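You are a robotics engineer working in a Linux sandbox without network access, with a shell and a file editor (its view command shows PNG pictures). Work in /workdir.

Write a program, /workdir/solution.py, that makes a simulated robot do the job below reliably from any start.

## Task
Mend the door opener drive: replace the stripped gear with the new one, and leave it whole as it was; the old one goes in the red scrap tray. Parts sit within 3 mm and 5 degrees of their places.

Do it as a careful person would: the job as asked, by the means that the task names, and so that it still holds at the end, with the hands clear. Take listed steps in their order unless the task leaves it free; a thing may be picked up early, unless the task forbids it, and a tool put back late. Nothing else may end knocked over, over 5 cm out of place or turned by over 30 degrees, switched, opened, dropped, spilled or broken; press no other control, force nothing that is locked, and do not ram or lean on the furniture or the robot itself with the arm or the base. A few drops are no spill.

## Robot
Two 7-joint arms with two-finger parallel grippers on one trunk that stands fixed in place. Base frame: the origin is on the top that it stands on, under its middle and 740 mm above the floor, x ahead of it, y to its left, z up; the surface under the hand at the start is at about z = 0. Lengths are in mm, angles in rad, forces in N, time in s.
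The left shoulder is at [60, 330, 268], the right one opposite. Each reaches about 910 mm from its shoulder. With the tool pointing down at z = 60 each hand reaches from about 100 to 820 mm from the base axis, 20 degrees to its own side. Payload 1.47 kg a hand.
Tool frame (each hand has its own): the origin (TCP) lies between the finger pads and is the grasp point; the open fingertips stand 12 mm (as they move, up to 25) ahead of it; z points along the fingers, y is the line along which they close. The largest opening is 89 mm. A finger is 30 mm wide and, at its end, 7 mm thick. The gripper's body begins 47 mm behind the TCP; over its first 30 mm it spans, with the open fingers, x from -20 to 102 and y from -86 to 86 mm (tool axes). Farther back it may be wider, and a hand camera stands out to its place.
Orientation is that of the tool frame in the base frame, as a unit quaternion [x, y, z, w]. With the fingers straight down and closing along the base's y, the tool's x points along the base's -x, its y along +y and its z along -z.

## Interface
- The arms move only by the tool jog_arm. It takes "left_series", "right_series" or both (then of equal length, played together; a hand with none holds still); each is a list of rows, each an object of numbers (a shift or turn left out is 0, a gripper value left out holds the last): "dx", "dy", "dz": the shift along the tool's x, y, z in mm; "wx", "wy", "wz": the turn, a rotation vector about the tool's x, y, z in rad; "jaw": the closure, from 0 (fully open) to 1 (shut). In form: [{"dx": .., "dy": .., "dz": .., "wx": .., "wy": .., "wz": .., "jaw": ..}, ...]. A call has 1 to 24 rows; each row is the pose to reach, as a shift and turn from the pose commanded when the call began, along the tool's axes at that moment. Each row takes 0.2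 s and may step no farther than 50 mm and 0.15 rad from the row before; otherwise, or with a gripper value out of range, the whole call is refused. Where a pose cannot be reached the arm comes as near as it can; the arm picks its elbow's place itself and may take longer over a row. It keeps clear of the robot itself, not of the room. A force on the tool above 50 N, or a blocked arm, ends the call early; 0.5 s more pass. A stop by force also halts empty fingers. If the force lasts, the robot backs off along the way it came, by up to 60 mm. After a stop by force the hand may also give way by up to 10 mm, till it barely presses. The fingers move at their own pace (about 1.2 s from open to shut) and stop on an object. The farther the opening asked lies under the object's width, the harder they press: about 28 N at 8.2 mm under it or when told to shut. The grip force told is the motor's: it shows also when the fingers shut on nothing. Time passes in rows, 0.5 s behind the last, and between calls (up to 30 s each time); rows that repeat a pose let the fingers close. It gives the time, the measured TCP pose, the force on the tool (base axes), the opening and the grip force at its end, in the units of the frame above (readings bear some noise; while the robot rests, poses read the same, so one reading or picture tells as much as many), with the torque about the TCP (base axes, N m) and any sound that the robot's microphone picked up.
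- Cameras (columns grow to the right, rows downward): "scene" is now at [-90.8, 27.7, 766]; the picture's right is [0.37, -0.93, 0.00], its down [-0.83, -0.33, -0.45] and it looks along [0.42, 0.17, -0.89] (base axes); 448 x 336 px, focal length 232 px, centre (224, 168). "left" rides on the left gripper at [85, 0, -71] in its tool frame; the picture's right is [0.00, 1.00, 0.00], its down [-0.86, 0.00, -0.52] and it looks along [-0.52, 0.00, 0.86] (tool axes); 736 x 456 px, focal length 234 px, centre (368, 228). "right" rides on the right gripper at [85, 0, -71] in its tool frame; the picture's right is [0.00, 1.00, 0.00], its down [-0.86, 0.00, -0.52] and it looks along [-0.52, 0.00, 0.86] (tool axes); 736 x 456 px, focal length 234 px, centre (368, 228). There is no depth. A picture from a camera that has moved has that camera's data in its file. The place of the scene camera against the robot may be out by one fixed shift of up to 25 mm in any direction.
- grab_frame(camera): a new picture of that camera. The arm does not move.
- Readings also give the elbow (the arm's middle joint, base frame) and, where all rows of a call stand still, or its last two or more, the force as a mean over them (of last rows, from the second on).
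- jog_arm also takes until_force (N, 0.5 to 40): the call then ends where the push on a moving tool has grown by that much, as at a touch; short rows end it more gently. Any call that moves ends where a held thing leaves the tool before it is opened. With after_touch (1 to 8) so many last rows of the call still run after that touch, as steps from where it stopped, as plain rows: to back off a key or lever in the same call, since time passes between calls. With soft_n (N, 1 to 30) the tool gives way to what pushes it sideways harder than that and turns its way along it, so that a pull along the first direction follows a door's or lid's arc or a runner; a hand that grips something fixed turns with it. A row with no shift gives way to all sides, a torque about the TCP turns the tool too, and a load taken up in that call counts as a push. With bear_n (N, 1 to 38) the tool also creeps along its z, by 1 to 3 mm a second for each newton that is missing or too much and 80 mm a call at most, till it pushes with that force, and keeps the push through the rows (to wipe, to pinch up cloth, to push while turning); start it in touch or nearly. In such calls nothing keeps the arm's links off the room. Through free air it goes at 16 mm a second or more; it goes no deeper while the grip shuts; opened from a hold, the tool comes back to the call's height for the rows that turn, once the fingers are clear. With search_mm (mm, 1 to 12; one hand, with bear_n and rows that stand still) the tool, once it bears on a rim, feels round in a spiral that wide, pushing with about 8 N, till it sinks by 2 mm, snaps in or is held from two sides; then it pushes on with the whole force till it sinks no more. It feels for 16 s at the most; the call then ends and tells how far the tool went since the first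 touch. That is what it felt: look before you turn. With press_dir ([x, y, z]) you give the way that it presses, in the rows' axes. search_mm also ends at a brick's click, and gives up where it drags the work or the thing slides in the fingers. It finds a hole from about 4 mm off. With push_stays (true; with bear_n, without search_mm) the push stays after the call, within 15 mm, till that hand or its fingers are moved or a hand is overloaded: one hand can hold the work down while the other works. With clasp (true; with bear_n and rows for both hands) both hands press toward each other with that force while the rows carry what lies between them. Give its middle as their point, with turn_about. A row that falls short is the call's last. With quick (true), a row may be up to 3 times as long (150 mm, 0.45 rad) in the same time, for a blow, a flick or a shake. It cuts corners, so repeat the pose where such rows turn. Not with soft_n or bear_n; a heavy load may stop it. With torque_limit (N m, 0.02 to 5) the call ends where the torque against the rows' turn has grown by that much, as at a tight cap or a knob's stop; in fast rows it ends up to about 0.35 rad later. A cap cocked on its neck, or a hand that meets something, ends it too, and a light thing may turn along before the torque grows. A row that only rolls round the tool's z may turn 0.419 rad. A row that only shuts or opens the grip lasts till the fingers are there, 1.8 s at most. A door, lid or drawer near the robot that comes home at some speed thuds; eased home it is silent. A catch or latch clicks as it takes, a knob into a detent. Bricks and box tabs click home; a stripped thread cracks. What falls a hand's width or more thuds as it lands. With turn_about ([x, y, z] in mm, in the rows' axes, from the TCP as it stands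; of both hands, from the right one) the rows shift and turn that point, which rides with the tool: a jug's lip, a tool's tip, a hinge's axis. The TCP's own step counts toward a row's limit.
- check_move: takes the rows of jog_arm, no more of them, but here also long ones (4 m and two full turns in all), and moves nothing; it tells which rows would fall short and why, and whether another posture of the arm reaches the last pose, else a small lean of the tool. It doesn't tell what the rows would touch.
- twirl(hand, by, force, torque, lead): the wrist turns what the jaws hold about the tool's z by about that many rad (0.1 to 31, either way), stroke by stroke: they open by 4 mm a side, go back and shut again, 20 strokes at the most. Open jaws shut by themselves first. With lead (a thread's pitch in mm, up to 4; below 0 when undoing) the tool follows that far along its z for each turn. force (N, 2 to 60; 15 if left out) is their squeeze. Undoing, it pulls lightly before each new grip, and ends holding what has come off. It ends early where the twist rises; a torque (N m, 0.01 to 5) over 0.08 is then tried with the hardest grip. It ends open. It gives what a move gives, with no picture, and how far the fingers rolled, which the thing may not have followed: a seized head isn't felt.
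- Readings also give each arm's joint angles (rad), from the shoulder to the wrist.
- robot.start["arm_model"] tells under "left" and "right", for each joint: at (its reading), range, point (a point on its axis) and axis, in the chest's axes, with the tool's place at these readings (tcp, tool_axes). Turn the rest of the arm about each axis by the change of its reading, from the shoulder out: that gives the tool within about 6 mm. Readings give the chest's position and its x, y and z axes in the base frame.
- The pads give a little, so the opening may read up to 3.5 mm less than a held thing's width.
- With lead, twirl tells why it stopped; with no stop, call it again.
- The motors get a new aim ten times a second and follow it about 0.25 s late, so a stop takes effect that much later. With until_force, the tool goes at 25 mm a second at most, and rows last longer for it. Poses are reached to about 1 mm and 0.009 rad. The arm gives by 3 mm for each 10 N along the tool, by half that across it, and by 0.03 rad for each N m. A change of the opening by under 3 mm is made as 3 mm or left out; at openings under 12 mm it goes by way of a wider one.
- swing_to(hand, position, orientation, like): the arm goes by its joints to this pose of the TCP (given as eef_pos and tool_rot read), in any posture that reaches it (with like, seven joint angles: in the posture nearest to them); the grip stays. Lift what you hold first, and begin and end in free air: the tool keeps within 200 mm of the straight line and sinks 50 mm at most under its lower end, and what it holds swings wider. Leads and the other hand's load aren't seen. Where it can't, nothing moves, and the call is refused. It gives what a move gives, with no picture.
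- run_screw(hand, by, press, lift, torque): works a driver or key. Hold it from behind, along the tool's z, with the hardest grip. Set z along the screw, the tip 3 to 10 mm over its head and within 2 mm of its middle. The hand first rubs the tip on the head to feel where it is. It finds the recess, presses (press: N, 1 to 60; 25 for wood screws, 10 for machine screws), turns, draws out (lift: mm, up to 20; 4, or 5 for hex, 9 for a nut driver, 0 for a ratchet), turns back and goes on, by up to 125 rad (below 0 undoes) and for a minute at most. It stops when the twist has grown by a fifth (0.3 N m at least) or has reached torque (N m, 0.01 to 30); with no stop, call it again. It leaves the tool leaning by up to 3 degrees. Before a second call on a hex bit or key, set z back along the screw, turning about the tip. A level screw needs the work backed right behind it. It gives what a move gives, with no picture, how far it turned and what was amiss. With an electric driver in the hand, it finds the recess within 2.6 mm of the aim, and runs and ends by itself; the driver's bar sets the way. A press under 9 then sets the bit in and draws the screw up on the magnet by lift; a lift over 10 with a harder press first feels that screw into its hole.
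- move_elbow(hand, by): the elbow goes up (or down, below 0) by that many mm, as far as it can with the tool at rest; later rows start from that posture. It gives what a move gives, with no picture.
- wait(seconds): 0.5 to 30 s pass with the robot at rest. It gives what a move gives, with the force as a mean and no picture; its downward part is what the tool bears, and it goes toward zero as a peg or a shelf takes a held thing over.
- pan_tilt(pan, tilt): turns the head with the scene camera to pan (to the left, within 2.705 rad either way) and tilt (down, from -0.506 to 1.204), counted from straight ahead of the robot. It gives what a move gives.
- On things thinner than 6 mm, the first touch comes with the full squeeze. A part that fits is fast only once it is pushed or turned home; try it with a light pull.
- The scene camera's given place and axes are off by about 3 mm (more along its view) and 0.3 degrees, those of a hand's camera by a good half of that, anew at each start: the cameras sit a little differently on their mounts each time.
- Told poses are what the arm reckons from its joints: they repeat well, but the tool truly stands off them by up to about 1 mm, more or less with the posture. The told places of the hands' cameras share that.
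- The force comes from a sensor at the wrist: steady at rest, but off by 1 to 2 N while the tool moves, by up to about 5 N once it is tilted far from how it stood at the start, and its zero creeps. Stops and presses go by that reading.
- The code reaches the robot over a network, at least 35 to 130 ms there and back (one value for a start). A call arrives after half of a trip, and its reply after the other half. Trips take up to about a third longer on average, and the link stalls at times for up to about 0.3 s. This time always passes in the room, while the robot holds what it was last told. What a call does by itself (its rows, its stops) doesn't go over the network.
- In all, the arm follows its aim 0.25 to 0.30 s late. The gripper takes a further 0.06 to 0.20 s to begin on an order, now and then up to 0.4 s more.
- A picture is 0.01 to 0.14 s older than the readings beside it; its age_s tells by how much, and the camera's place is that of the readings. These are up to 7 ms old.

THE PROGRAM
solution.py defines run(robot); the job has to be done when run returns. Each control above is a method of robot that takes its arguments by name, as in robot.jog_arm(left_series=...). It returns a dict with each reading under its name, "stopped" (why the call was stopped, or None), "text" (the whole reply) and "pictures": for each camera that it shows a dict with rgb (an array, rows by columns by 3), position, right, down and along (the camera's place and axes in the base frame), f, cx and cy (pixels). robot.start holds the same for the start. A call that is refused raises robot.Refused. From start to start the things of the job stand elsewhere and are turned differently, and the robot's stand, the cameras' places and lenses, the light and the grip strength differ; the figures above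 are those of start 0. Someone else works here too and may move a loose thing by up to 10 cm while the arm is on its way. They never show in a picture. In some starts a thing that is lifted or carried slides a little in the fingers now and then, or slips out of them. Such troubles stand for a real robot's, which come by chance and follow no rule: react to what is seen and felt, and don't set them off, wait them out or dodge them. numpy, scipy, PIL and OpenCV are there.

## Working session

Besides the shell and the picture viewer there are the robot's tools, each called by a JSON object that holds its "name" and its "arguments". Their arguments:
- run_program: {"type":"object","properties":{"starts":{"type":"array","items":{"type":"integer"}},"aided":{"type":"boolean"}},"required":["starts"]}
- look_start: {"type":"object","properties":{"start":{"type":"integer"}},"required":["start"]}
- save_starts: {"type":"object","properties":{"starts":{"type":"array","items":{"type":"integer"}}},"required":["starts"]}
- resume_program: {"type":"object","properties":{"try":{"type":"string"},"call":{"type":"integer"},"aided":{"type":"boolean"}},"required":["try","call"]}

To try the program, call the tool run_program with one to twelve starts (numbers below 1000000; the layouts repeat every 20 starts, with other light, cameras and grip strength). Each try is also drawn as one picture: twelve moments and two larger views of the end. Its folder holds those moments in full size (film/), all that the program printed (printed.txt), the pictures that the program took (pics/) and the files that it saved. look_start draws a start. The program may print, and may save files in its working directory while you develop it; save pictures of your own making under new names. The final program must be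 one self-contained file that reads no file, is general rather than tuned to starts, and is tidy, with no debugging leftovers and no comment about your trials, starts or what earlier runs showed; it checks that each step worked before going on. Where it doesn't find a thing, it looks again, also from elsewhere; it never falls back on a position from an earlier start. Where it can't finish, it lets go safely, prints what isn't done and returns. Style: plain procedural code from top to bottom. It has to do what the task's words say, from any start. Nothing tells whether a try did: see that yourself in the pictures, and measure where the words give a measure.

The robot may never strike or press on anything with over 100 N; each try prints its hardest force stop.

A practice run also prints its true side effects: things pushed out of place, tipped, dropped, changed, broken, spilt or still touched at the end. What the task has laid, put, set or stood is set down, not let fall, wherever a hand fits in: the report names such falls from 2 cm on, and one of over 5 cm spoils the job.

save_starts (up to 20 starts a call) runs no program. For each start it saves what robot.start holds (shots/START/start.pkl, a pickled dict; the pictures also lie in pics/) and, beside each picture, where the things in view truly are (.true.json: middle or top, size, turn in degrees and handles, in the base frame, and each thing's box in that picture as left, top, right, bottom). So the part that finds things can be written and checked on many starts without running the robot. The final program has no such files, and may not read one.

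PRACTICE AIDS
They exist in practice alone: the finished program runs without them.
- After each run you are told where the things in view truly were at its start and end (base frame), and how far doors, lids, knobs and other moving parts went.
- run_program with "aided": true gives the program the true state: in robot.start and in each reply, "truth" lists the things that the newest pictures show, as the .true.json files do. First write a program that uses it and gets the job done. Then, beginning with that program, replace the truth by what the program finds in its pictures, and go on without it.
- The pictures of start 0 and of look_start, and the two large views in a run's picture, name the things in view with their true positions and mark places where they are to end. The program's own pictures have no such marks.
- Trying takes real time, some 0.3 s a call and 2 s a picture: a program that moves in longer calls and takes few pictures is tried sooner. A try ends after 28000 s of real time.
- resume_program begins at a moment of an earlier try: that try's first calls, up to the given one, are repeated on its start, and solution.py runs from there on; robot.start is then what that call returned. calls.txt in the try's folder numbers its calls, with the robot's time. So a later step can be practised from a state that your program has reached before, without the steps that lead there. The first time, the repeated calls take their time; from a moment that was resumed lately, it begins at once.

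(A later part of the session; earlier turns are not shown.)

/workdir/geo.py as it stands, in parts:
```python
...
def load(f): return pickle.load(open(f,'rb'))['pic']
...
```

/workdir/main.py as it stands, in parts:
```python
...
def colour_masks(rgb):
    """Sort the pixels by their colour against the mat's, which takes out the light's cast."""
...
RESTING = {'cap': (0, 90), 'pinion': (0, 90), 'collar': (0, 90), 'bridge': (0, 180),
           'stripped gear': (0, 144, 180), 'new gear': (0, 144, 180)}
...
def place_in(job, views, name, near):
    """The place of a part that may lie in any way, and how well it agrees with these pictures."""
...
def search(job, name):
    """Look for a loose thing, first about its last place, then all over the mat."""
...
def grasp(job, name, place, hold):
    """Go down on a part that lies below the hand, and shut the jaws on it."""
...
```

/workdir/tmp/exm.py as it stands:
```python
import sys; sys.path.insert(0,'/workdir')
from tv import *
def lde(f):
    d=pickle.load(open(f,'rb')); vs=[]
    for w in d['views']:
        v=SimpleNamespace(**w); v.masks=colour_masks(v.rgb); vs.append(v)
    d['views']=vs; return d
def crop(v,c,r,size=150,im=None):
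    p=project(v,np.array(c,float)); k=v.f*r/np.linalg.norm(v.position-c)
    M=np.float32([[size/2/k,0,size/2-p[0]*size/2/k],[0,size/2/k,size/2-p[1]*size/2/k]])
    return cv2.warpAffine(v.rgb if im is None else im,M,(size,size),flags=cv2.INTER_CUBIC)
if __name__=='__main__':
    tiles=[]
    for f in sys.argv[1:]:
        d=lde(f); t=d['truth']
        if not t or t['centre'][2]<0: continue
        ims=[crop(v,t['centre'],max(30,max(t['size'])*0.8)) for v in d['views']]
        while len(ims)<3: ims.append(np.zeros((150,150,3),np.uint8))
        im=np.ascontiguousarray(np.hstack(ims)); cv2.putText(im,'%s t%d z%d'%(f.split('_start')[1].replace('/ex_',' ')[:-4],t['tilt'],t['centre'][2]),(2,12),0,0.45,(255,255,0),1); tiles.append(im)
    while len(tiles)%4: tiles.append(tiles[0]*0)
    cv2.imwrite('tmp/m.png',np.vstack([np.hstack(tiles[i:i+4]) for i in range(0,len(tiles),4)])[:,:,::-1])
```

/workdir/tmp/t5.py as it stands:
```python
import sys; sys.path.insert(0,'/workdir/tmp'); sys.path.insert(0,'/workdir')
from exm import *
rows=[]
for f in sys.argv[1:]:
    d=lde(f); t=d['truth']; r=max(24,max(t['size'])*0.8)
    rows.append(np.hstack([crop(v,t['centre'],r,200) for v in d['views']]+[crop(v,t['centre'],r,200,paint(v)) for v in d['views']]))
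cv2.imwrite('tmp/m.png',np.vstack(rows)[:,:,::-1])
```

```bash
cd /workdir; awk '$1>=155 && $1<=200 || /^ |^!!/' runs/020_start65/log.txt | grep -n "" | sed -n '/examine new/,$p' | head -1; grep -n "^16[0-9] \|^15[5-9] \|^17[0-2] " runs/020_start65/log.txt | head -1; awk '/^155 /{p=1} /^173 /{p=0} p' runs/020_start65/log.txt | cut -c1-170; echo; tail -32 runs/020_start69/log.txt | cut -c1-150
```

```text
25:   examine new gear [414.6 434.    0.   90.1   0. ]
165:155 248.6 travel<views_around<examine l [415.2 401.9 219.6] F [-1.1 -0.3 -0.3] w 88.3  
155 248.6 travel<views_around<examine l [415.2 401.9 219.6] F [-1.1 -0.3 -0.3] w 88.3  
156 250.0 travel<views_around<examine l [415.2 388.8 230.8] F [-0.4  0.  -0.5] w 88.3  
157 PIC look_for<views_around true [414.0, 433.0, 15.0] [0.0, 30.0] tilt 0 yaw -123.0  
   DUMP new gear ([414.0, 433.0, 15.0], [0.0, 30.0], 0, -123.0)
   examine new gear [414.6 434.    0.   90.1   0. ]
   examined [ 413.9  438.7    0.    90.1 -180. ] 0.84
   hold left (array([ 405.4,  443.6,   44.6, -209.9,   55. ]), np.float64(71.0), np.float64(-125.0))
159 254.0 travel<pick_up l [405.9 443.9 152.5] F [-0.9 -0.4 -0.3] w 88.3  
160 256.5 travel<pick_up l [405.5 443.1 153.1] F [-0.9 -0.5 -0.7] w 88.3  
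161 257.4 settle<travel<pick_up l [405.7 444.3 151.8] F [-1.  -0.3 -0.4] w 88.3  
162 PIC look_for<look_again true [414.0, 433.0, 15.0] [0.0, 30.0] tilt 0 yaw -123.0  
   seen new gear [ 411.   434.     0.    90.1 -180. ]
163 258.4 pick_up l [402.9 439.9 151.8] F [-0.7 -0.1 -0.6] w 88.3  
164 263.1 lower<pick_up l [402.9 439.6  71.8] F [-1.2 -0.1 -0.3] w 88.3  
165 PIC look_for<look_again true [414.0, 433.0, 15.0] [0.0, 30.0] tilt 0 yaw -123.0  
   seen new gear [ 411.5  433.6    0.    90.1 -180. ]
166 264.1 pick_up l [402.9 439.3  72. ] F [-0.8 -0.4 -0.3] w 88.3  
167 266.0 lower<grasp<pick_up l [402.7 439.   49.7] F [-0.9 -0.4 -0.3] w 88.3  
168 267.4 lower<grasp<pick_up l [402.8 439.1  44.3] F [-0.7  0.  -0.9] w 88.3  
169 269.3 jaws<grasp<pick_up l [402.9 438.8  44.2] F [-0.6  0.2 -0.3] w 25.9  
!! Setback the jaws did not close on the new gear
170 PIC _peek true [414.0, 433.0, 15.0] [0.0, 30.0] tilt 0 yaw -123.0  
171 271.1 jaws<recover l [403.  438.9  44.2] F [-0.7 -0.1 -0.4] w 34.0  
172 272.9 rise<recover l [402.8 438.7 152.1] F [-0.5 -0.2 -0.5] w 34.0  
174 275.5 travel<search<recover l [403.6 439.2 151.4] F [-0.8 -0.1 -0.3] w 88.3  
175 280.0 travel<search<recover l [411.9 434.5 201.9] F [-0.9  0.2 -0.1] w 88.3  
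176 PIC look_for<search true [414.0, 433.0, 15.0] [0.0, 30.0] tilt 0 yaw -123.0  
178 281.6 travel<views_around<examine l [413.6 477.1 150.9] F [-0.6 -0.2 -0.2] w 88.0  
179 282.4 settle<travel<views_around l [413.9 476.9 152.5] F [-0.5  0.  -0.3] w 88.3  
180 286.3 lower<views_around<examine l [413.9 477.   90.3] F [-0.1 -0.5 -0.5] w 88.0  
181 PIC look_for<views_around true [414.0, 433.0, 15.0] [0.0, 30.0] tilt 0 yaw -123.0  
183 288.0 rise<travel<views_around l [414.1 477.  153.2] F [-0.8 -0.1  0.2] w 88.0  
184 293.5 travel<views_around<examine l [414.2 399.2 219.7] F [-0.6 -0.5 -0.5] w 88.3  
185 294.9 travel<views_around<examine l [414.7 386.2 230.9] F [-0.5 -0.1 -0.4] w 88.3  
186 PIC look_for<views_around true [414.0, 433.0, 15.0] [0.0, 30.0] tilt 0 yaw -123.0  
   DUMP new gear ([414.0, 433.0, 15.0], [0.0, 30.0], 0, -123.0)
   examine new gear [413.9 431.5   0.   90.1   0. ]
   examined [ 413.6  438.1    0.    90.1 -180. ] 0.85
   hold left (array([ 413.6,  447.9,   44.6, -269.9,   55. ]), np.float64(71.0), np.float64(-125.0))
188 297.5 travel<pick_up l [413.6 447.3 152.2] F [-0.8 -0.2 -0.5] w 88.0  
189 300.0 travel<pick_up l [414.1 447.6 152.6] F [-0.4 -0.9 -0.7] w 88.0  
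190 PIC look_for<look_again true [414.0, 433.0, 15.0] [0.0, 30.0] tilt 0 yaw -123.0  
   seen new gear [ 412.   434.8    0.    90.1 -180. ]
191 301.0 pick_up l [412.3 445.1 152.8] F [-0.9 -0.1 -0.4] w 88.0  
192 305.7 lower<pick_up l [412.4 444.6  73. ] F [-0.8 -0.8 -1.1] w 88.0  
193 PIC look_for<look_again true [414.0, 433.0, 15.0] [0.0, 30.0] tilt 0 yaw -123.0  
   seen new gear [ 412.5  434.3    0.    90.1 -180. ]
194 306.7 pick_up l [412.4 444.4  73.2] F [-0.9 -0.7 -0.8] w 88.0  
195 308.6 lower<grasp<pick_up l [413.3 444.4  51. ] F [-0.5 -0.3 -0.7] w 88.0  
196 310.1 lower<grasp<pick_up l [412.9 444.4  45.2] F [-0.6 -0.6 -0.3] w 88.0  
197 311.9 jaws<grasp<pick_up l [412.9 444.3  45.2] F [-0.8 -0.4 -0.6] w 25.9  
!! Setback the jaws did not close on the new gear
198 PIC _peek true [413.0, 433.0, 15.0] [0.0, 30.0] tilt 0 yaw -123.0  
199 313.2 jaws<recover l [412.9 444.3  45.1] F [-0.7 -0.4 -0.6] w 34.0  
200 315.0 rise<recover l [412.5 444.1 153.1] F [-0.6 -0.3 -0.6] w 34.0  
202 317.6 travel<search<recover l [412.9 444.3 152.8] F [-0.9 -0.6 -0.3] w 88.3  
203 323.1 travel<search<recover l [412.8 435.4 195.5] F [-0.7  0.2 -0.3] w 88.3  
204 324.5 travel<search<recover l [413.1 434.4 202.3] F [-0.5 -0.1 -0.6] w 88.3  
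205 PIC look_for<search true [413.0, 433.0, 15.0] [0.0, 30.0] tilt 0 yaw -123.0  
207 326.1 travel<views_around<examine l [413.6 476.7 152.5] F [-0.3 -0.3 -0.4] w 88.3  
208 329.9 lower<views_around<examine l [413.4 477.   91.1] F [-0.2  0.2 -0.5] w 88.3  
209 PIC look_for<views_around true [413.0, 433.0, 15.0] [0.0, 30.0] tilt 0 yaw -123.0  
211 331.7 rise<travel<views_around l [413.3 476.6 152.7] F [-0.5 -0.2 -0.5] w 88.3  
212 337.1 travel<views_around<examine l [413.9 399.  219.8] F [-0.7 -0.1 -0.6] w 88.3  
213 338.6 travel<views_around<examine l [413.5 386.6 231.1] F [-0.7  0.  -1.1] w 88.3  
214 PIC look_for<views_around true [413.0, 433.0, 15.0] [0.0, 30.0] tilt 0 yaw -123.0  
   DUMP new gear ([413.0, 433.0, 15.0], [0.0, 30.0], 0, -123.0)
   examine new gear [413.4 431.5   0.   90.1   0. ]
   examined [ 413.   438.     0.    90.1 -180. ] 0.84
   hold left (array([ 404.5,  442.9,   44.6, -209.9,   55. ]), np.float64(71.0), np.float64(-125.0))
216 342.3 travel<pick_up l [404.3 443.2 152.1] F [-0.5  0.2 -1.2] w 88.3  
217 344.8 travel<pick_up l [404.9 443.1 152.5] F [-0.9 -0.2 -0.9] w 88.3  
218 PIC look_for<look_again true [413.0, 433.0, 15.0] [0.0, 30.0] tilt 0 yaw -123.0  
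   seen new gear [ 410.2  433.1    0.    90.1 -180. ]
219 345.8 pick_up l [401.7 437.7 152.7] F [-1.1 -0.1 -1.3] w 88.3  
220 350.5 lower<pick_up l [401.9 437.7  72.9] F [-1.  -0.1 -0.7] w 88.3  
221 PIC look_for<look_again true [413.0, 433.0, 15.0] [0.0, 30.0] tilt 0 yaw -123.0  
   seen new gear [ 410.5  432.7    0.    90.1 -180. ]
222 351.5 pick_up l [401.9 437.7  73.1] F [-0.8 -0.2 -0.9] w 88.3  
223 353.4 lower<grasp<pick_up l [402.  437.7  51.2] F [-0.9 -0.1 -1.1] w 88.3  
224 354.9 lower<grasp<pick_up l [402.  438.4  45.5] F [-0.8 -0.2 -1.1] w 88.3  
225 356.9 jaws<grasp<pick_up l [402.  438.3  45.6] F [-0.9  0.2 -1.1] w 25.9  
!! Setback the jaws did not close on the new gear
226 PIC _peek true [413.0, 432.0, 15.0] [0.0, 30.0] tilt 0 yaw -123.0  
227 358.4 jaws<recover l [402.1 438.3  45.6] F [-0.8  0.3 -0.9] w 34.0  
228 360.2 rise<recover l [402.2 437.2 153.1] F [-1.2  0.  -1. ] w 34.0  
230 362.8 travel<search<recover l [401.9 437.6 152.9] F [-0.9  0.  -0.5] w 88.3  
231 367.3 travel<search<recover l [410.4 433.4 203.2] F [-0.6  0.  -0.8] w 88.3  
232 PIC look_for<search true [413.0, 432.0, 15.0] [0.0, 30.0] tilt 0 yaw -123.0  
234 368.9 travel<views_around<examine l [413.1 476.2 152.3] F [-0.9  0.1 -0.5] w 88.3  
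235 372.7 lower<views_around<examine l [413.2 476.4  90.9] F [-1.1  0.1 -0.7] w 88.3  
236 PIC look_for<views_around true [413.0, 432.0, 15.0] [0.0, 30.0] tilt 0 yaw -123.0  
238 374.4 rise<travel<views_around l [413.3 476.1 153.2] F [-0.8  0.3 -0.6] w 88.3  
239 379.9 travel<views_around<examine l [413.1 399.5 220. ] F [-1.1 -0.1 -0.4] w 88.3  
240 381.4 travel<views_around<examine l [413.5 385.4 231.3] F [-0.7  0.3 -0.4] w 88.3  
241 PIC look_for<views_around true [413.0, 432.0, 15.0] [0.0, 30.0] tilt 0 yaw -123.0  
   DUMP new gear ([413.0, 432.0, 15.0], [0.0, 30.0], 0, -123.0)
   examine new gear [413.1 431.1   0.   90.1   0. ]
   examined [ 412.4  437.3    0.    90.1 -180. ] 0.85
   hold left (array([412.4, 442.4,  47. , -89.9, -25. ]), np.float64(71.0), np.float64(155.0))
243 388.1 travel<pick_up l [412.3 434.7 164.1] F [-0.9 -0.2 -0.8] w 88.3  
244 389.5 travel<pick_up l [412.2 442.5 153. ] F [-0.7  0.  -0.8] w 88.3  
245 391.0 travel<pick_up l [412.6 442.5 152.2] F [-0.9  0.3 -0.7] w 88.3  
246 PIC look_for<look_again true [413.0, 432.0, 15.0] [0.0, 30.0] tilt 0 yaw -123.0  
   seen new gear [ 412.6  437.8    0.    90.1 -180. ]
247 392.1 pick_up l [412.4 443.3 152.5] F [-0.5 -0.3 -0.9] w 88.3  
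248 396.7 lower<pick_up l [412.7 442.9  76. ] F [-0.7  0.2 -1.2] w 88.3  
249 PIC look_for<look_again true [413.0, 432.0, 15.0] [0.0, 30.0] tilt 0 yaw -123.0  
   seen new gear [ 412.4  437.5    0.    90.1 -180. ]
250 397.8 pick_up l [412.7 443.   76. ] F [-1.   0.5 -0.8] w 88.3  
251 398.6 settle<grasp<pick_up l [412.8 442.1  74.8] F [-1.1  0.1 -0.8] w 88.3  
252 400.5 lower<grasp<pick_up l [412.8 442.6  52.8] F [-1.1  0.  -0.7] w 88.3  
253 402.0 lower<grasp<pick_up l [412.8 442.1  47. ] F [-0.7 -0.4 -0.5] w 88.3  
254 403.8 jaws<grasp<pick_up l [412.8 442.1  46.9] F [-0.8 -0.5 -0.5] w 25.9  
!! Setback the jaws did not close on the new gear
255 PIC _peek true [413.0, 432.0, 15.0] [0.0, 30.0] tilt 0 yaw -123.0  
256 405.1 jaws<recover l [412.8 442.1  46.9] F [-0.8 -0.4 -0.6] w 34.0  
257 406.9 rise<recover l [412.  442.3 152.5] F [-0.4 -0.1 -0.8] w 34.0  
259 408.5 travel<search<recover l [412.7 442.4 152.5] F [-0.6  0.  -0.5] w 88.8  
260 409.6 travel<search<recover l [412.1 437.  202.3] F [-0.4  0.3 -0.3] w 88.8  
261 PIC look_for<search true [413.0, 432.0, 15.0] [0.0, 30.0] tilt 0 yaw -123.0  
263 411.1 travel<views_around<examine l [411.8 476.  152.2] F [-1.2  0.1  0. ] w 88.8  
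264 415.0 lower<views_around<examine l [412.6 475.8  90.2] F [-0.9 -0.1 -0.2] w 88.8  
265 PIC look_for<views_around true [413.0, 432.0, 15.0] [0.0, 30.0] tilt 0 yaw -123.0  
267 416.7 rise<travel<views_around l [412.  475.6 152.2] F [-0.6 -0.1 -0.3] w 88.8  
268 422.2 travel<views_around<examine l [412.8 398.5 219. ] F [-0.9  0.4 -0.4] w 88.8  
269 423.7 travel<views_around<examine l [412.3 385.8 230.3] F [-0.9  0.  -0.7] w 88.8  
270 PIC look_for<views_around true [413.0, 432.0, 15.0] [0.0, 30.0] tilt 0 yaw -123.0  
   DUMP new gear ([413.0, 432.0, 15.0], [0.0, 30.0], 0, -123.0)
   examine new gear [412.5 431.2   0.   90.1   0. ]
   examined [ 412.4  437.6    0.    90.1 -180. ] 0.84
   hold left (array([ 412.4,  447.4,   44.6, -269.9,   55. ]), np.float64(71.0), np.float64(-125.0))
272 426.0 travel<pick_up l [411.9 447.  151.8] F [-0.8 -0.7 -0.6] w 88.8  
273 428.5 travel<pick_up l [412.1 446.9 151.5] F [-0.1 -0.2 -2. ] w 88.8  
274 PIC look_for<look_again true [413.0, 432.0, 15.0] [0.0, 30.0] tilt 0 yaw -123.0  
   seen new gear [ 411.   434.3    0.    90.1 -180. ]
275 429.5 pick_up l [410.7 443.4 152.5] F [-0.8 -0.3 -1.5] w 88.8  
276 434.2 lower<pick_up l [411.  444.4  72.5] F [-1.1 -0.4 -0.5] w 88.8  
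277 PIC look_for<look_again true [413.0, 432.0, 15.0] [0.0, 30.0] tilt 0 yaw -123.0  
   seen new gear [ 411.8  433.8    0.    90.1 -180. ]
278 435.2 pick_up l [412.1 443.4  72.7] F [-0.8 -0.3 -0.9] w 88.8  
279 437.1 lower<grasp<pick_up l [412.2 443.   50.2] F [-0.6 -0.4 -0.9] w 88.8  
280 438.6 lower<grasp<pick_up l [412.2 443.   44.7] F [-0.5 -0.2 -1. ] w 88.8  
281 440.4 jaws<grasp<pick_up l [412.1 443.4  44.6] F [-0.8 -0.4 -1.2] w 25.9  
!! Setback the jaws did not close on the new gear
282 PIC _peek true [412.0, 432.0, 15.0] [0.0, 30.0] tilt 0 yaw -123.0  
283 441.6 jaws<recover l [412.1 443.3  44.6] F [-0.8 -0.3 -0.9] w 34.0  
284 443.5 rise<recover l [412.  443.4 152.1] F [-0.5 -0.4 -0.7] w 34.0  
286 446.1 travel<search<recover l [412.2 442.9 151.9] F [-0.3 -0.2 -0.6] w 88.3  
287 451.6 travel<search<recover l [412.  434.7 195.3] F [-0.6  0.5 -0.7] w 88.3  
288 453.0 travel<search<recover l [411.6 433.  201.8] F [-1.3  0.2 -0.7] w 88.3  
289 PIC look_for<search true [412.0, 432.0, 15.0] [0.0, 30.0] tilt 0 yaw -123.0  
291 454.6 travel<views_around<examine l [412.1 475.2 152.8] F [-0.6  0.3 -0.1] w 88.3  
292 458.5 lower<views_around<examine l [412.3 475.8  89.9] F [-0.9 -0.4  0.5] w 88.3  
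293 PIC look_for<views_around true [412.0, 432.0, 15.0] [0.0, 30.0] tilt 0 yaw -123.0  
295 460.2 rise<travel<views_around l [412.1 475.5 153.1] F [-0.6 -0.5 -0.1] w 88.3  
296 465.7 travel<views_around<examine l [412.7 397.9 218.8] F [-1.1  0.4 -0.2] w 88.3  
297 467.2 travel<views_around<examine l [412.5 385.  230.2] F [-0.4 -0.2  0. ] w 88.3  
298 PIC look_for<views_around true [412.0, 432.0, 15.0] [0.0, 30.0] tilt 0 yaw -123.0  
   DUMP new gear ([412.0, 432.0, 15.0], [0.0, 30.0], 0, -123.0)
   examine new gear [412.3 430.9   0.   90.1   0. ]
   examined [ 411.8  437.3    0.    90.1 -180. ] 0.85
299 check left hand would fall short: row 8, 9, 10, 17, 18, 19, 20, 21, 22, 23, 24 (row 8: joint 2, 7 at its end (1 is at the shoulder); short by 3.0 mm and 0.716 rad; an
300 check left hand would fall short: row 8, 9 (row 8: joint 2, 7 at its end (1 is at the shoulder); short by 3.0 mm and 0.506 rad; another posture of the arm reaches the
   hold left (array([ 413.1,  442.2,   47. , -104.9,  -25. ]), np.float64(71.0), np.float64(155.0))
302 474.0 travel<pick_up l [412.8 437.8 157.9] F [-0.8  0.1  0. ] w 88.3  
303 475.0 travel<pick_up l [412.8 441.9 152.2] F [-0.4 -0.2 -0.6] w 88.3  
304 476.5 travel<pick_up l [412.6 441.6 151.8] F [-1.   0.1 -0.5] w 88.3  
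305 PIC look_for<look_again true [412.0, 432.0, 15.0] [0.0, 30.0] tilt 0 yaw -123.0  
   seen new gear [ 413.   436.2    0.    90.1 -180. ]
306 477.5 pick_up l [413.6 440.7 151.9] F [-0.7  0.1 -0.5] w 88.3  
307 482.2 lower<pick_up l [414.9 440.8  75.5] F [-0.3  0.1 -0.4] w 88.3  
308 PIC look_for<look_again true [412.0, 432.0, 15.0] [0.0, 30.0] tilt 0 yaw -123.0  
   seen new gear [ 413.   436.4    0.    90.1 -180. ]
309 483.2 pick_up l [414.5 440.6  75.3] F [-0.5 -0.4 -0.4] w 88.3  
310 485.1 lower<grasp<pick_up l [414.7 440.9  53.1] F [-0.7 -0.3 -0.3] w 88.3  
311 486.6 lower<grasp<pick_up l [414.3 441.3  47.3] F [-0.8 -0.2  0. ] w 88.3  
312 488.4 jaws<grasp<pick_up l [414.3 441.2  47.3] F [-0.9 -0.3  0.1] w 25.1  
!! Setback the jaws did not close on the new gear
313 PIC _peek true [412.0, 432.0, 15.0] [0.0, 30.0] tilt 0 yaw -123.0  
314 490.1 jaws<recover l [414.3 441.2  47.2] F [-0.6  0.  -0.3] w 34.3  
315 491.9 rise<recover l [414.2 440.9 152.6] F [-0.5  0.  -0.3] w 34.3  
317 493.5 travel<search<recover l [414.2 441.1 152.5] F [-1.  -0.2 -0.3] w 88.3  
318 494.8 travel<search<recover l [412.8 435.8 202.3] F [-0.4 -0.1 -0.3] w 88.3  
319 PIC look_for<search true [412.0, 432.0, 15.0] [0.0, 30.0] tilt 0 yaw -123.0  
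321 496.3 travel<views_around<examine l [411.3 475.9 152.2] F [-0.9 -0.6 -0.4] w 88.3  
322 500.2 lower<views_around<examine l [410.7 476.   90.5] F [-0.7 -0.2  0. ] w 88.3  
323 PIC look_for<views_around true [412.0, 432.0, 15.0] [0.0, 30.0] tilt 0 yaw -123.0  
325 501.9 rise<travel<views_around l [411.5 475.3 152.7] F [-0.7 -0.9 -0.8] w 88.3  
326 507.6 travel<views_around<examine l [411.6 398.9 219.7] F [-0.8  0.3 -0.3] w 88.3  
327 509.1 travel<views_around<examine l [411.5 385.2 230.9] F [-0.5 -0.3 -0.5] w 88.3  
328 PIC look_for<views_around true [412.0, 432.0, 15.0] [0.0, 30.0] tilt 0 yaw -123.0  
   DUMP new gear ([412.0, 432.0, 15.0], [0.0, 30.0], 0, -123.0)
< truncated lines 196-362 >
...ch<recover l [411.7 440.  152.1] F [-0.5 -0.3  0.3] w 88.0  
480 713.9 travel<search<recover l [410.1 435.1 202.3] F [-0.9 -0.3 -0.3] w 88.0  
481 PIC look_for<search true [409.0, 431.0, 15.0] [0.0, 30.0] tilt 0 yaw -123.0  
483 715.4 travel<views_around<examine l [409.2 474.4 151.4] F [-1.3  0.1 -0.1] w 88.0  
484 719.2 lower<views_around<examine l [409.7 474.   90.2] F [-1.1 -0.4  0.4] w 88.0  
485 PIC look_for<views_around true [409.0, 431.0, 15.0] [0.0, 30.0] tilt 0 yaw -123.0  
487 721.0 rise<travel<views_around l [409.4 474.4 152.4] F [-0.8 -0.5 -0.2] w 88.0  
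488 726.4 travel<views_around<examine l [410.4 396.9 218.8] F [-1.4 -0.3 -0.5] w 88.0  
489 727.9 travel<views_around<examine l [409.8 383.6 230.3] F [-0.8 -0.3 -0.2] w 88.0  
490 PIC look_for<views_around true [409.0, 431.0, 15.0] [0.0, 30.0] tilt 0 yaw -123.0  
   DUMP new gear ([409.0, 431.0, 15.0], [0.0, 30.0], 0, -123.0)
   examine new gear [409.3 429.4   0.   90.1   0. ]
   examined [ 409.1  436.2    0.    90.1 -180. ] 0.85
491 check left hand would fall short: row 8, 9, 10, 17, 18, 19, 20, 21, 22, 23, 24 (row 8: joint 2, 7 at its end (1 is at the shoulder); short by 2.0 mm and 0.716 rad; an
492 check left hand would fall short: row 8, 9 (row 8: joint 2, 7 at its end (1 is at the shoulder); short by 3.0 mm and 0.506 rad; another posture of the arm reaches the
493 check left hand would fall short: row 8, 9 (row 8: joint 2, 7 at its end (1 is at the shoulder); short by 2.0 mm and 0.297 rad; another posture of the arm reaches the
494 check left hand would fall short: row 9, 10, 11, 12, 13, 14, 15, 16, 17, 18, 19, 20, 21, 22, 23, 24 (row 9: joint 2, 7 at its end (1 is at the shoulder); short by 2.0
   hold left (array([ 409.1,  446. ,   44.6, -269.9,   55. ]), np.float64(71.0), np.float64(-125.0))
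496 730.7 travel<pick_up l [409.4 445.9 151.5] F [-0.5 -0.6  0.1] w 88.0  
497 733.2 travel<pick_up l [409.6 445.6 151.2] F [-0.9 -0.5 -0.5] w 88.0  
498 PIC look_for<look_again true [409.0, 431.0, 15.0] [0.0, 30.0] tilt 0 yaw -123.0  
   seen new gear [ 407.7  433.2    0.    90.1 -180. ]
499 734.2 pick_up l [408.7 442.4 151.7] F [-0.8 -0.2 -0.4] w 88.0  
500 738.9 lower<pick_up l [408.3 443.   71.9] F [-0.5 -0.9 -0.6] w 88.0  
501 PIC look_for<look_again true [409.0, 431.0, 15.0] [0.0, 30.0] tilt 0 yaw -123.0  
   seen new gear [ 408.2  432.4    0.    90.1 -180. ]
502 739.9 pick_up l [408.2 442.9  72.1] F [-0.5 -0.6 -0.6] w 88.0  
503 741.8 lower<grasp<pick_up l [408.4 442.2  50.4] F [-0.6 -0.7 -0.3] w 88.0  
504 743.2 lower<grasp<pick_up l [408.4 442.1  44.5] F [-0.6 -0.6 -0.4] w 88.0  
505 745.1 jaws<grasp<pick_up l [408.4 442.1  44.5] F [-0.7 -1.  -0.4] w 25.9  
!! Setback the jaws did not close on the new gear
506 PIC _peek true [408.0, 431.0, 15.0] [0.0, 30.0] tilt 0 yaw -123.0  
507 746.3 jaws<recover l [408.4 442.1  44.5] F [-0.4 -1.1 -0.5] w 34.0  
508 748.2 rise<recover l [408.4 441.8 152.1] F [-0.8 -0.7 -0.5] w 34.0  
510 750.8 travel<search<recover l [408.6 441.8 152. ] F [-0.8  0.   0.2] w 88.3  
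511 756.2 travel<search<recover l [409.1 433.7 194.9] F [-0.6 -0.4  0.3] w 88.3  
512 757.7 travel<search<recover l [408.7 432.4 202.1] F [-0.2  0.   0.1] w 88.3  
513 PIC look_for<search true [408.0, 431.0, 15.0] [0.0, 30.0] tilt 0 yaw -123.0  
515 759.2 travel<views_around<examine l [408.4 474.7 151.3] F [-1.  -0.2 -0.1] w 88.3  
516 763.1 lower<views_around<examine l [408.4 474.9  89.7] F [-0.8 -0.4 -0.2] w 88.3  
517 PIC look_for<views_around true [408.0, 431.0, 15.0] [0.0, 30.0] tilt 0 yaw -123.0  
519 764.8 rise<travel<views_around l [408.5 474.6 152.5] F [-1.  -0.5 -0.1] w 88.3  
520 770.3 travel<views_around<examine l [409.  397.6 219. ] F [-0.8 -0.2  0. ] w 88.3  
521 771.8 travel<views_around<examine l [408.5 384.7 230.3] F [-0.7 -0.3 -0.4] w 88.3  
522 PIC look_for<views_around true [408.0, 431.0, 15.0] [0.0, 30.0] tilt 0 yaw -123.0  
   DUMP new gear ([408.0, 431.0, 15.0], [0.0, 30.0], 0, -123.0)
   examine new gear [408.3 429.6   0.   90.1   0. ]
   examined [ 408.2  436.4    0.    90.1 -180. ] 0.84
523 check left hand would fall short: row 8, 9, 10, 17, 18, 19, 20, 21, 22, 23, 24 (row 8: joint 2, 7 at its end (1 is at the shoulder); short by 2.0 mm and 0.716 rad; an
524 check left hand would fall short: row 8, 9 (row 8: joint 2, 7 at its end (1 is at the shoulder); short by 3.0 mm and 0.506 rad; another posture of the arm reaches the
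525 check left hand would fall short: row 8, 9 (row 8: joint 2, 7 at its end (1 is at the shoulder); short by 2.0 mm and 0.297 rad; another posture of the arm reaches the
526 check left hand would fall short: row 9, 10, 11, 12, 13, 14, 15, 16, 17, 18, 19, 20, 21, 22, 23, 24 (row 9: joint 2, 7 at its end (1 is at the shoulder); short by 2.0
   hold left (array([ 399.7,  441.3,   44.6, -209.9,   55. ]), np.float64(71.0), np.float64(-125.0))
528 776.0 travel<pick_up l [399.8 441.2 151.2] F [-1.  -0.2 -0.2] w 88.3  
529 778.5 travel<pick_up l [399.9 441.4 152.3] F [-1.   0.  -0.6] w 88.3  
530 PIC look_for<look_again true [408.0, 431.0, 15.0] [0.0, 30.0] tilt 0 yaw -123.0  
   seen new gear [ 405.4  431.5    0.    90.1 -180. ]
531 779.5 pick_up l [397.2 436.4 151.8] F [-0.7 -1.1 -0.4] w 88.3  
532 784.2 lower<pick_up l [397.4 436.7  72.1] F [-1.5 -0.3 -0.3] w 88.3  
533 PIC look_for<look_again true [408.0, 431.0, 15.0] [0.0, 30.0] tilt 0 yaw -123.0  
   seen new gear [ 405.8  430.7    0.    90.1 -180. ]
534 785.2 pick_up l [397.3 435.5  72.5] F [-1.3 -0.1 -0.7] w 88.3  
535 787.0 lower<grasp<pick_up l [397.3 435.9  50.4] F [-1.  -0.6 -0.1] w 88.3  
536 788.5 lower<grasp<pick_up l [397.4 435.8  44.4] F [-1.2 -0.5 -0.5] w 88.3  
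537 790.6 jaws<grasp<pick_up l [397.4 435.9  44.4] F [-1.4 -0.4 -0.2] w 25.9  
!! Setback the jaws did not close on the new gear
538 PIC _peek true [408.0, 430.0, 15.0] [0.0, 30.0] tilt 0 yaw -123.0  
539 791.8 jaws<recover l [397.4 435.9  44.3] F [-1.6 -0.5 -0.7] w 34.0  
540 793.7 rise<recover l [398.  435.7 151.7] F [-1.  -0.7 -0.9] w 34.0  
542 796.3 travel<search<recover l [397.7 435.4 152. ] F [-0.8 -0.5 -0.3] w 88.3  
543 800.8 travel<search<recover l [405.7 430.9 202.2] F [-1.2 -0.6 -0.4] w 88.3  
544 PIC look_for<search true [408.0, 430.0, 15.0] [0.0, 30.0] tilt 0 yaw -123.0  
546 802.3 travel<views_around<examine l [408.2 473.9 152.1] F [-0.5 -0.3 -0.2] w 88.0  
547 806.2 lower<views_around<examine l [408.1 473.9  90.6] F [-1.5  0.   0. ] w 88.0  
548 PIC look_for<views_around true [408.0, 430.0, 15.0] [0.0, 30.0] tilt 0 yaw -123.0  
550 807.9 rise<travel<views_around l [408.2 473.8 152.3] F [-0.4 -0.4 -0.3] w 88.0  
551 813.5 travel<views_around<examine l [408.6 397.  218.7] F [-1.  -0.7 -0.1] w 88.0  
552 814.9 travel<views_around<examine l [409.  383.7 230.2] F [-0.8 -0.6 -0.3] w 88.3  
553 PIC look_for<views_around true [408.0, 430.0, 15.0] [0.0, 30.0] tilt 0 yaw -123.0  
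   DUMP new gear ([408.0, 430.0, 15.0], [0.0, 30.0], 0, -123.0)
   examine new gear [408.1 428.6   0.   90.1   0. ]
   examined [ 407.5  435.2    0.    90.1 -180. ] 0.84
554 check left hand would fall short: row 8, 9, 10, 17, 18, 19, 20, 21, 22, 23, 24 (row 8: joint 2, 7 at its end (1 is at the shoulder); short by 3.0 mm and 0.698 rad; an
555 check left hand would fall short: row 8, 9 (row 8: joint 2, 7 at its end (1 is at the shoulder); short by 2.0 mm and 0.506 rad; another posture of the arm reaches the
556 check left hand would fall short: row 8, 9 (row 8: joint 2, 7 at its end (1 is at the shoulder); short by 2.0 mm and 0.279 rad; another posture of the arm reaches the
557 check left hand would fall short: row 9, 10, 11, 12, 13, 14, 15, 16, 17, 18, 19, 20, 21, 22, 23, 24 (row 9: joint 2, 7 at its end (1 is at the shoulder); short by 3.0
   hold left (array([ 408.9,  440.1,   47. , -104.9,  -25. ]), np.float64(71.0), np.float64(155.0))
559 822.1 travel<pick_up l [408.8 435.7 158.2] F [-0.8 -0.1  0.2] w 88.3  
560 823.3 travel<pick_up l [409.5 440.5 152.1] F [-0.8 -0.1 -0.4] w 88.3  
561 824.8 travel<pick_up l [409.1 439.5 151.6] F [-1.3 -0.7 -0.4] w 88.3  
562 PIC look_for<look_again true [408.0, 430.0, 15.0] [0.0, 30.0] tilt 0 yaw -123.0  
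   seen new gear [ 408.5  433.4    0.    90.1 -180. ]
563 825.8 pick_up l [410.1 439.1 151.5] F [-1.  -0.2 -0.7] w 88.3  
564 830.5 lower<pick_up l [410.1 438.4  74.9] F [-1.3 -0.6 -0.1] w 88.0  
565 PIC look_for<look_again true [408.0, 430.0, 15.0] [0.0, 30.0] tilt 0 yaw -123.0  
   seen new gear [ 408.6  433.8    0.    90.1 -180. ]
566 831.5 pick_up l [410.2 438.7  75.1] F [-1.4 -0.9  0. ] w 88.0  
567 833.4 lower<grasp<pick_up l [410.  439.   52.6] F [-0.8 -0.8 -0.3] w 88.0  
568 834.9 lower<grasp<pick_up l [410.2 438.9  46.8] F [-0.8 -0.8 -0.1] w 88.0  
569 836.9 jaws<grasp<pick_up l [410.1 438.9  46.8] F [-0.8 -0.4 -0.4] w 25.1  
!! Setback the jaws did not close on the new gear
570 PIC _peek true [408.0, 430.0, 15.0] [0.0, 30.0] tilt 0 yaw -123.0  
571 838.3 jaws<recover l [410.1 438.9  46.7] F [-0.7 -0.8 -0.1] w 34.3  
572 840.2 rise<recover l [409.7 438.8 152.7] F [-1.1 -0.3 -0.4] w 34.3  
574 841.8 travel<search<recover l [410.5 439.3 151.8] F [-0.8 -0.2  0.1] w 88.8  
575 843.0 travel<search<recover l [408.6 434.  202.3] F [-1.2 -0.4 -0.5] w 88.8  
576 PIC look_for<search true [408.0, 430.0, 15.0] [0.0, 30.0] tilt 0 yaw -123.0  
578 844.8 travel<views_around<examine l [407.7 474.4 152.1] F [-0.9 -0.3  0.1] w 88.8  
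579 848.6 lower<views_around<examine l [407.5 474.4  90. ] F [-1.6 -0.2  0. ] w 88.8  
580 PIC look_for<views_around true [408.0, 430.0, 15.0] [0.0, 30.0] tilt 0 yaw -123.0  
582 850.4 rise<travel<views_around l [407.8 474.1 152.2] F [-1.3 -0.7 -0.6] w 88.8  
583 855.9 travel<views_around<examine l [407.9 396.6 218.9] F [-0.7 -0.3 -0.8] w 88.8  
584 857.4 travel<views_around<examine l [407.6 383.8 229.9] F [-1.3 -0.2 -0.5] w 88.8  
585 PIC look_for<views_around true [408.0, 430.0, 15.0] [0.0, 30.0] tilt 0 yaw -123.0  
   DUMP new gear ([408.0, 430.0, 15.0], [0.0, 30.0], 0, -123.0)
   examine new gear [407.7 428.6   0.   90.1   0. ]
   examined [ 407.2  435.6    0.    90.1 -180. ] 0.85
586 check left hand would fall short: row 8, 9, 10, 17, 18, 19, 20, 21, 22, 23, 24 (row 8: joint 2, 7 at its end (1 is at the shoulder); short by 3.0 mm and 0.698 rad; an
587 check left hand would fall short: row 8, 9 (row 8: joint 2, 7 at its end (1 is at the shoulder); short by 2.0 mm and 0.506 rad; another posture of the arm reaches the
588 check left hand would fall short: row 8, 9 (row 8: joint 2, 7 at its end (1 is at the shoulder); short by 1.0 mm and 0.297 rad; another posture of the arm reaches the
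589 check left hand would fall short: row 9, 10, 11, 12, 13, 14, 15, 16, 17, 18, 19, 20, 21, 22, 23, 24 (row 9: joint 2, 7 at its end (1 is at the shoulder); short by 3.0
   hold left (array([ 407.1,  445.4,   44.6, -269.9,   55. ]), np.float64(71.0), np.float64(-125.0))
591 860.5 travel<pick_up l [406.7 445.6 151.8] F [-1.1 -0.3 -0.1] w 88.8  
592 863.0 travel<pick_up l [407.3 445.9 152.3] F [-0.7 -0.7 -0.9] w 88.8  
593 PIC look_for<look_again true [408.0, 430.0, 15.0] [0.0, 30.0] tilt 0 yaw -123.0  
   seen new gear [ 406.   432.2    0.    90.1 -180. ]
594 864.0 pick_up l [406.1 442.4 152.1] F [-0.9 -0.7 -0.8] w 88.8  
595 868.7 lower<pick_up l [406.4 442.4  72.8] F [-1.  -0.7 -0.5] w 88.8  
596 PIC look_for<look_again true [408.0, 430.0, 15.0] [0.0, 30.0] tilt 0 yaw -123.0  
   seen new gear [ 406.2  431.4    0.    90.1 -180. ]
597 869.7 pick_up l [406.3 441.1  72.8] F [-1.5 -0.4 -0.3] w 88.8  
598 871.6 lower<grasp<pick_up l [406.5 441.7  50.3] F [-0.6 -0.6 -0.7] w 88.8  
599 873.1 lower<grasp<pick_up l [406.1 441.8  44.8] F [-1.1 -0.2 -0.2] w 88.8  
600 875.1 jaws<grasp<pick_up l [406.1 441.8  44.8] F [-1.1 -0.1 -0.5] w 25.9  
!! Setback the jaws did not close on the new gear
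!! Unfinished the new gear could not be brought to the shaft
601 877.4 rise<withdraw l [406.5 441.7 211.1] F [-1.   0.  -0.4] w 0.0 stopped in row 9 (left hand): the held thing left the tool; the commanded pose is now the measured 
!! Setback the left arm did not get where it was sent: stopped in row 9 (left hand): the held thing left the tool; the commanded pose is now the measured one
602 878.6 rise<withdraw l [406.2 441.4 260.7] F [-1.3 -0.4 -0.6] w 0.0  
603 PIC  true [411.0, 429.0, 15.0] [0.0, 30.0] tilt 0 yaw -130.0  
END cap ([181.0, 102.0, 8.0], [0.0, 15.0], 0, -102.0)
END pinion ([300.0, 192.0, 7.0], [0.0, 14.0], 0, -90.0)
END bridge ([169.0, -112.0, 10.0], [0.0, 20.0], 0, -112.0)
END collar ([166.0, 42.0, 6.0], [0.0, 12.0], 0, -110.0)
END new gear ([411.0, 429.0, 15.0], [0.0, 30.0], 0, -130.0)
END stripped gear ([333.0, -314.0, 19.0], [4.0, 34.0], 0, 163.0)

226 PIC look_for<look_again true [361.0, 444.0, 8.0] [0.0, 15.0] tilt 0 yaw -90.0  
   seen cap [361.3 445.3   0.  -90.    0. ]
227 368.8 pick_up l [360.2 445.6  55.4] F [ 0.1 -0.2 -0.2] w 38.3  
228 369.7 settle<grasp<pick_up l [361.6 444.7  54.3] F [ 0.   0.1 -0.2] w 38.3  
229 371.5 lower<grasp<pick_up l [362.2 445.3  32.6] F [ 0.1  0.  -0.4] w 38.3  
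230 373.0 lower<grasp<pick_up l [361.7 445.   25.6] F [ 0.  -0.1 -0.4] w 38.3  
231 374.4 jaws<grasp<pick_up l [361.7 444.9  25.5] F [ 0.1 -0.2 -0.2] w 20.8  
232 PIC look_for<pick_up true [362.0, 444.0, 8.0] [0.0, 15.0] tilt 0 yaw -90.0  INHAND [ 0.3 -1.3  0.5]
233 378.4 rise<pick_up l [361.8 445.  151.6] F [-0.4 -0.3 -0.8] w 20.8  
   offset [ 1.1  0.  18. ]
234 380.5 travel<put_on_shaft l [330.6 299.5 151.9] F [-0.1 -0.1 -0.3] w 20.8  
235 PIC _peek<<lambda> true [331.0, 299.0, 133.0] [126.0, 141.0] tilt 0 yaw -90.0  INHAND [ 0.4 -1.6 -0.9]
236 382.5 lower<put_on_shaft l [331.2 299.7 131.2] F [ 0.1  0.  -0.3] w 20.8  
237 384.5 lower<put_on_shaft l [330.9 299.9 122.5] F [-0.2  0.3 -0.3] w 20.8 TOUCH 
238 387.3 put_on_shaft l [330.  300.5 116.2] F [-0.2 -0.1  0.5] w 20.8 stopped in row 3 (left hand): it sank and bears again, or is held from two side
239 PIC _peek<put_on_shaft true [330.0, 300.0, 98.0] [91.0, 106.0] tilt 0 yaw -90.0  INHAND [ 0.  -1.6 -0.2]
240 388.9 jaws<let_go<put_on_shaft l [330.1 300.5 116.1] F [-0.2 -0.2 -0.2] w 39.2  snap
241 389.9 rise<press_home l [330.1 300.4 137.4] F [-0.1  0.  -0.7] w 39.2  
242 391.3 press_home l [330.3 300.3 137.6] F [-0.4 -0.3 -0.5] w 0.0  
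243 392.2 jaws<press_home l [330.3 300.4 137.7] F [-0.2 -0.3 -0.7] w 0.0  
244 394.1 lower<press_home l [330.3 300.5 129.9] F [-0.4  0.   0.3] w 0.0 TOUCH 
245 394.9 press_home l [330.5 300.4 132. ] F [-0.2 -0.1 -0.6] w 0.0  
246 396.0 rise<press_home l [330.  300.7 152.1] F [ 0.   0.  -0.9] w 0.0  
   home True
247 397.8 rise<withdraw l [329.4 300.6 260.1] F [-0.2  0.  -0.3] w 0.0  
248 PIC  true [330.0, 300.0, 98.0] [91.0, 106.0] tilt 0 yaw -90.0  
END cap ([330.0, 300.0, 98.0], [91.0, 106.0], 0, -90.0)
END pinion ([330.0, 300.0, 82.0], [75.0, 89.0], 0, -90.0)
END bridge ([330.0, 300.0, 75.0], [65.0, 85.0], 0, -90.0)
END collar None
END new gear ([330.0, 300.0, 37.0], [22.0, 52.0], 0, -11.0)
END stripped gear ([178.0, -9.0, 19.0], [4.0, 34.0], 0, -111.0)
```

```bash
cd /workdir
cat > tmp/snap.py <<'E'
import glob,re,sys
for f in sorted(f for r in sys.argv[1:] for f in glob.glob(f'/workdir/runs/{r}_start*/log.txt')):
    L=open(f).read().split('\n'); out=[]; cur=None
    for l in L:
        if l.startswith('=='): cur=l[3:] if l.endswith('shaft') and ('cap' in l or 'bridge' in l) else None; out.append(' |'+cur[:3]) if cur else 0
        elif cur and 'snap' in l:
            F=re.search(r'F \[(.*?)\]',l); p=re.search(r' [lr] \[(.*?)\]',l)
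            out.append('%s z%s F%s'%(l.split()[2][:12],p and p.group(1).split()[2],F and F.group(1).split()[2]))
        elif l.startswith(('END cap','END bridge')): m=re.search(r'\], (\[.*?\])',l); out.append(l[4:7]+(m.group(1).replace('.0','') if m else ''))
    print(f.split('/')[-2].replace('start',''),*out)
E
python3 tmp/snap.py 014 018 019 020
```

```text
014_44  |bri press_home z100.1 F29.  |cap press_home z128.4 F24. cap[89, 104] bri[65, 85]
014_45  |bri press_home z100.1 F24.9  |cap press_home z128.5 F23.2 cap[89, 104] bri[65, 85]
014_51  |bri press_home z99.6 F21.8  |cap press_home z128.6 F14.3 cap[89, 104] bri[65, 85]
014_55 cap[0, 15] bri[0, 20]
014_58  |bri press_home z100. F17.9  |cap press_home z128.9 F18. cap[89, 104] bri[65, 85]
014_59  |bri press_home z100. F17.8  |cap press_home z128.3 F22.7 cap[89, 104] bri[65, 85]
018_40  |bri press_home z100.1 F19.7  |cap press_home z128.8 F13.4 cap[89, 104] bri[65, 85]
018_41  |bri press_home z99.8 F18.5  |cap press_home z128.3 F14.4 cap[89, 104] bri[65, 85]
018_42  |bri press_home z100.1 F33.9  |cap press_home z128.7 F27.4 cap[89, 104] bri[65, 85]
018_43  |bri press_home z100. F23.3  |cap press_home z128.4 F17.5 cap[89, 104] bri[65, 85]
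018_44  |bri press_home z100.1 F29.7  |cap press_home z128.4 F20.4 cap[89, 104] bri[65, 85]
018_45  |bri press_home z99.9 F23.9  |cap press_home z128.3 F22.5 cap[89, 104] bri[65, 85]
018_46 cap[0, 15] bri[0, 20]
018_47  |bri press_home z100.1 F16.  |cap press_home z128.9 F17.3 cap[89, 104] bri[65, 85]
018_48  |bri press_home z99.8 F20.9  |cap press_home z128.4 F20.1 cap[89, 104] bri[65, 85]
018_53  |bri press_home z100.3 F21.2  |cap press_home z128.9 F13.8 cap[89, 104] bri[65, 85]
018_55  |bri press_home z99.8 F19.5  |cap press_home z128.4 F27.5 cap[89, 104] bri[65, 85]
018_59  |bri press_home z100.1 F18.4  |cap press_home z128.7 F23.8 cap[89, 104] bri[65, 85]
019_11  |bri press_home z100.2 F21.9  |cap press_home z128.6 F24.7 cap[89, 104] bri[65, 85]
019_12 cap[0, 15] bri[65, 85]
019_16 cap[0, 15] bri[65, 85]
019_3  |bri press_home z99.9 F17.3  |cap press_home z128.5 F17.9 cap[89, 104] bri[65, 85]
019_46  |bri press_home z100.2 F28.8  |cap press_home z128.6 F24.2 cap[89, 104] bri[65, 85]
019_5  |bri cap bri
020_60  |bri press_home z100. F24.5  |cap press_home z128.5 F23.5 cap[89, 104] bri[65, 85]
020_61  |bri press_home z100.1 F22.7  |cap press_home z128.9 F13.4 cap[89, 104] bri[65, 85]
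020_62  |bri press_home z99.8 F25.8  |cap press_home z128.5 F13.9 cap[89, 104] bri[65, 85]
020_63  |bri press_home z100.1 F18.7  |cap press_home z128.5 F23.1 cap[89, 104] bri[65, 85]
020_64  |bri press_home z99.8 F18.9  |cap press_home z128.6 F23.5 cap[89, 104] bri[65, 85]
020_65 cap[0, 15] bri[0, 20]
020_66  |bri press_home z100. F29.4  |cap press_home z128.5 F20.2 cap[89, 104] bri[65, 85]
020_67  |bri press_home z99.9 F19.3  |cap press_home z128.5 F20.8 cap[89, 104] bri[65, 85]
020_68  |bri press_home z99.8 F21.6  |cap press_home z128.7 F20.7 cap[89, 104] bri[65, 85]
020_69  |bri press_home z99.8 F18.  |cap jaws<let_go< z116.1 F-0.2 cap[91, 106] bri[65, 85]
020_70  |bri press_home z100.1 F19.7  |cap press_home z128.5 F19.7 cap[89, 104] bri[65, 85]
020_71  |bri press_home z100.1 F27.6  |cap press_home z129. F18.7 cap[89, 104] bri[65, 85]
```

```bash
cd /workdir && cat > tmp/t8.py <<'E'
import sys, pickle, glob, numpy as np, cv2
from types import SimpleNamespace as NS
sys.path.insert(0,'/workdir')
import main as M
for f in sys.argv[1:]:
    d=pickle.load(open(f,'rb')); t=d['truth']
    if not d['views']: continue
    views=[NS(**v) for v in d['views']]
    for v in views: v.masks=M.colour_masks(v.rgb)
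    job=NS(places={'drive':d['drive'],'tray':d['tray']},refuted=[]); out=[]
    for tilt in M.RESTING[d['name']]:
        keep=M.RESTING[d['name']]; M.RESTING[d['name']]=(tilt,)
        out.append('%d:%.2f'%(tilt,M.place_in(job,views,d['name'],d['near'])[1])); M.RESTING[d['name']]=keep
    print(f[5:].replace('start','').replace('/ex_',' ')[:-4],len(views),*out,'true',t and t['tilt'])
E
OMP_NUM_THREADS=1 python3 tmp/t8.py $(ls runs/020_start65/ex_new* | head -2) $(ls runs/01[5-9]_start*/ex_{*gear,bridge}* runs/020_start{66,68,71}/ex_{*gear,bridge}* 2>/dev/null) | column -c 200; python3 tmp/t5.py $(ls runs/020_start65/ex_new* | head -1)
```

```text
bash: column: command not found
Exception ignored on flushing sys.stdout:
BrokenPipeError: [Errno 32] Broken pipe
```

View /workdir/tmp/m.png

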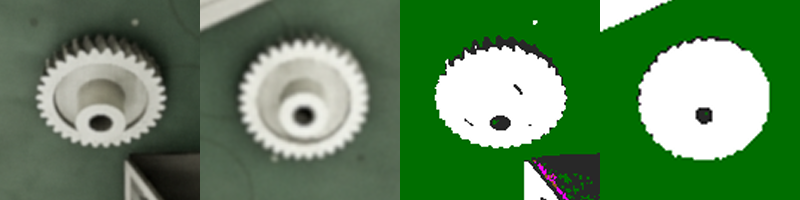

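```bash
cd /workdir && OMP_NUM_THREADS=1 python3 tmp/t8.py $(ls runs/020_start65/ex_new* | head -2) $(ls runs/01[5-9]_start*/ex_{*gear,bridge}* runs/020_start{66,68,71}/ex_{*gear,bridge}* 2>/dev/null) | paste - - 
```

```text
020_65 newgear_157 2 0:0.82 144:0.72 180:0.84 true 0	020_65 newgear_186 2 0:0.82 144:0.72 180:0.85 true 0
015_1 bridge_104 3 0:0.39 180:0.38 true 5	015_1 newgear_194 3 0:0.89 144:0.77 180:0.81 true 0
015_1 strippedgear_158 3 0:0.93 144:0.75 180:0.83 true 0	015_2 bridge_097 3 0:0.87 180:0.26 true 0
015_6 bridge_104 3 0:0.90 180:0.81 true 0	015_6 strippedgear_158 3 0:0.93 144:0.74 180:0.81 true 0
015_7 bridge_109 3 0:0.95 180:0.85 true 0	015_7 newgear_188 3 0:0.74 144:0.92 180:0.81 true 144
015_7 strippedgear_151 3 0:0.77 144:0.84 180:0.91 true 174	015_8 bridge_106 3 0:0.80 180:0.86 true 180
015_8 newgear_204 3 0:-0.62 144:0.22 180:-0.63 true 0	015_8 strippedgear_167 3 0:0.89 144:0.69 180:0.74 true 0
015_9 bridge_096 3 0:0.89 180:0.81 true 0	015_9 newgear_174 3 0:0.73 144:0.72 180:0.78 true 180
018_48 bridge_078 3 0:0.93 180:0.82 true 0	019_11 bridge_329 2 0:0.92 180:0.81 true None
019_11 newgear_197 3 0:0.86 144:0.77 180:0.83 true None	019_11 strippedgear_130 3 0:0.91 144:0.73 180:0.80 true None
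019_3 bridge_312 2 0:0.91 180:0.76 true 0	019_3 newgear_178 3 0:0.88 144:0.77 180:0.82 true 0
019_3 strippedgear_110 1 0:0.92 144:0.79 180:0.85 true 0	019_46 bridge_340 2 0:0.94 180:0.81 true None
019_46 newgear_204 3 0:0.87 144:0.66 180:0.77 true None	019_46 strippedgear_136 3 0:0.90 144:0.68 180:0.78 true None
019_5 bridge_327 1 0:0.88 180:0.93 true None	019_5 newgear_197 2 0:0.84 144:0.63 180:0.79 true None
019_5 strippedgear_119 2 0:0.90 144:0.72 180:0.82 true None	020_66 bridge_189 3 0:0.90 180:0.80 true 0
020_68 newgear_139 3 0:0.87 144:0.77 180:0.83 true 0	020_71 newgear_135 3 0:0.87 144:0.65 180:0.75 true 0
```

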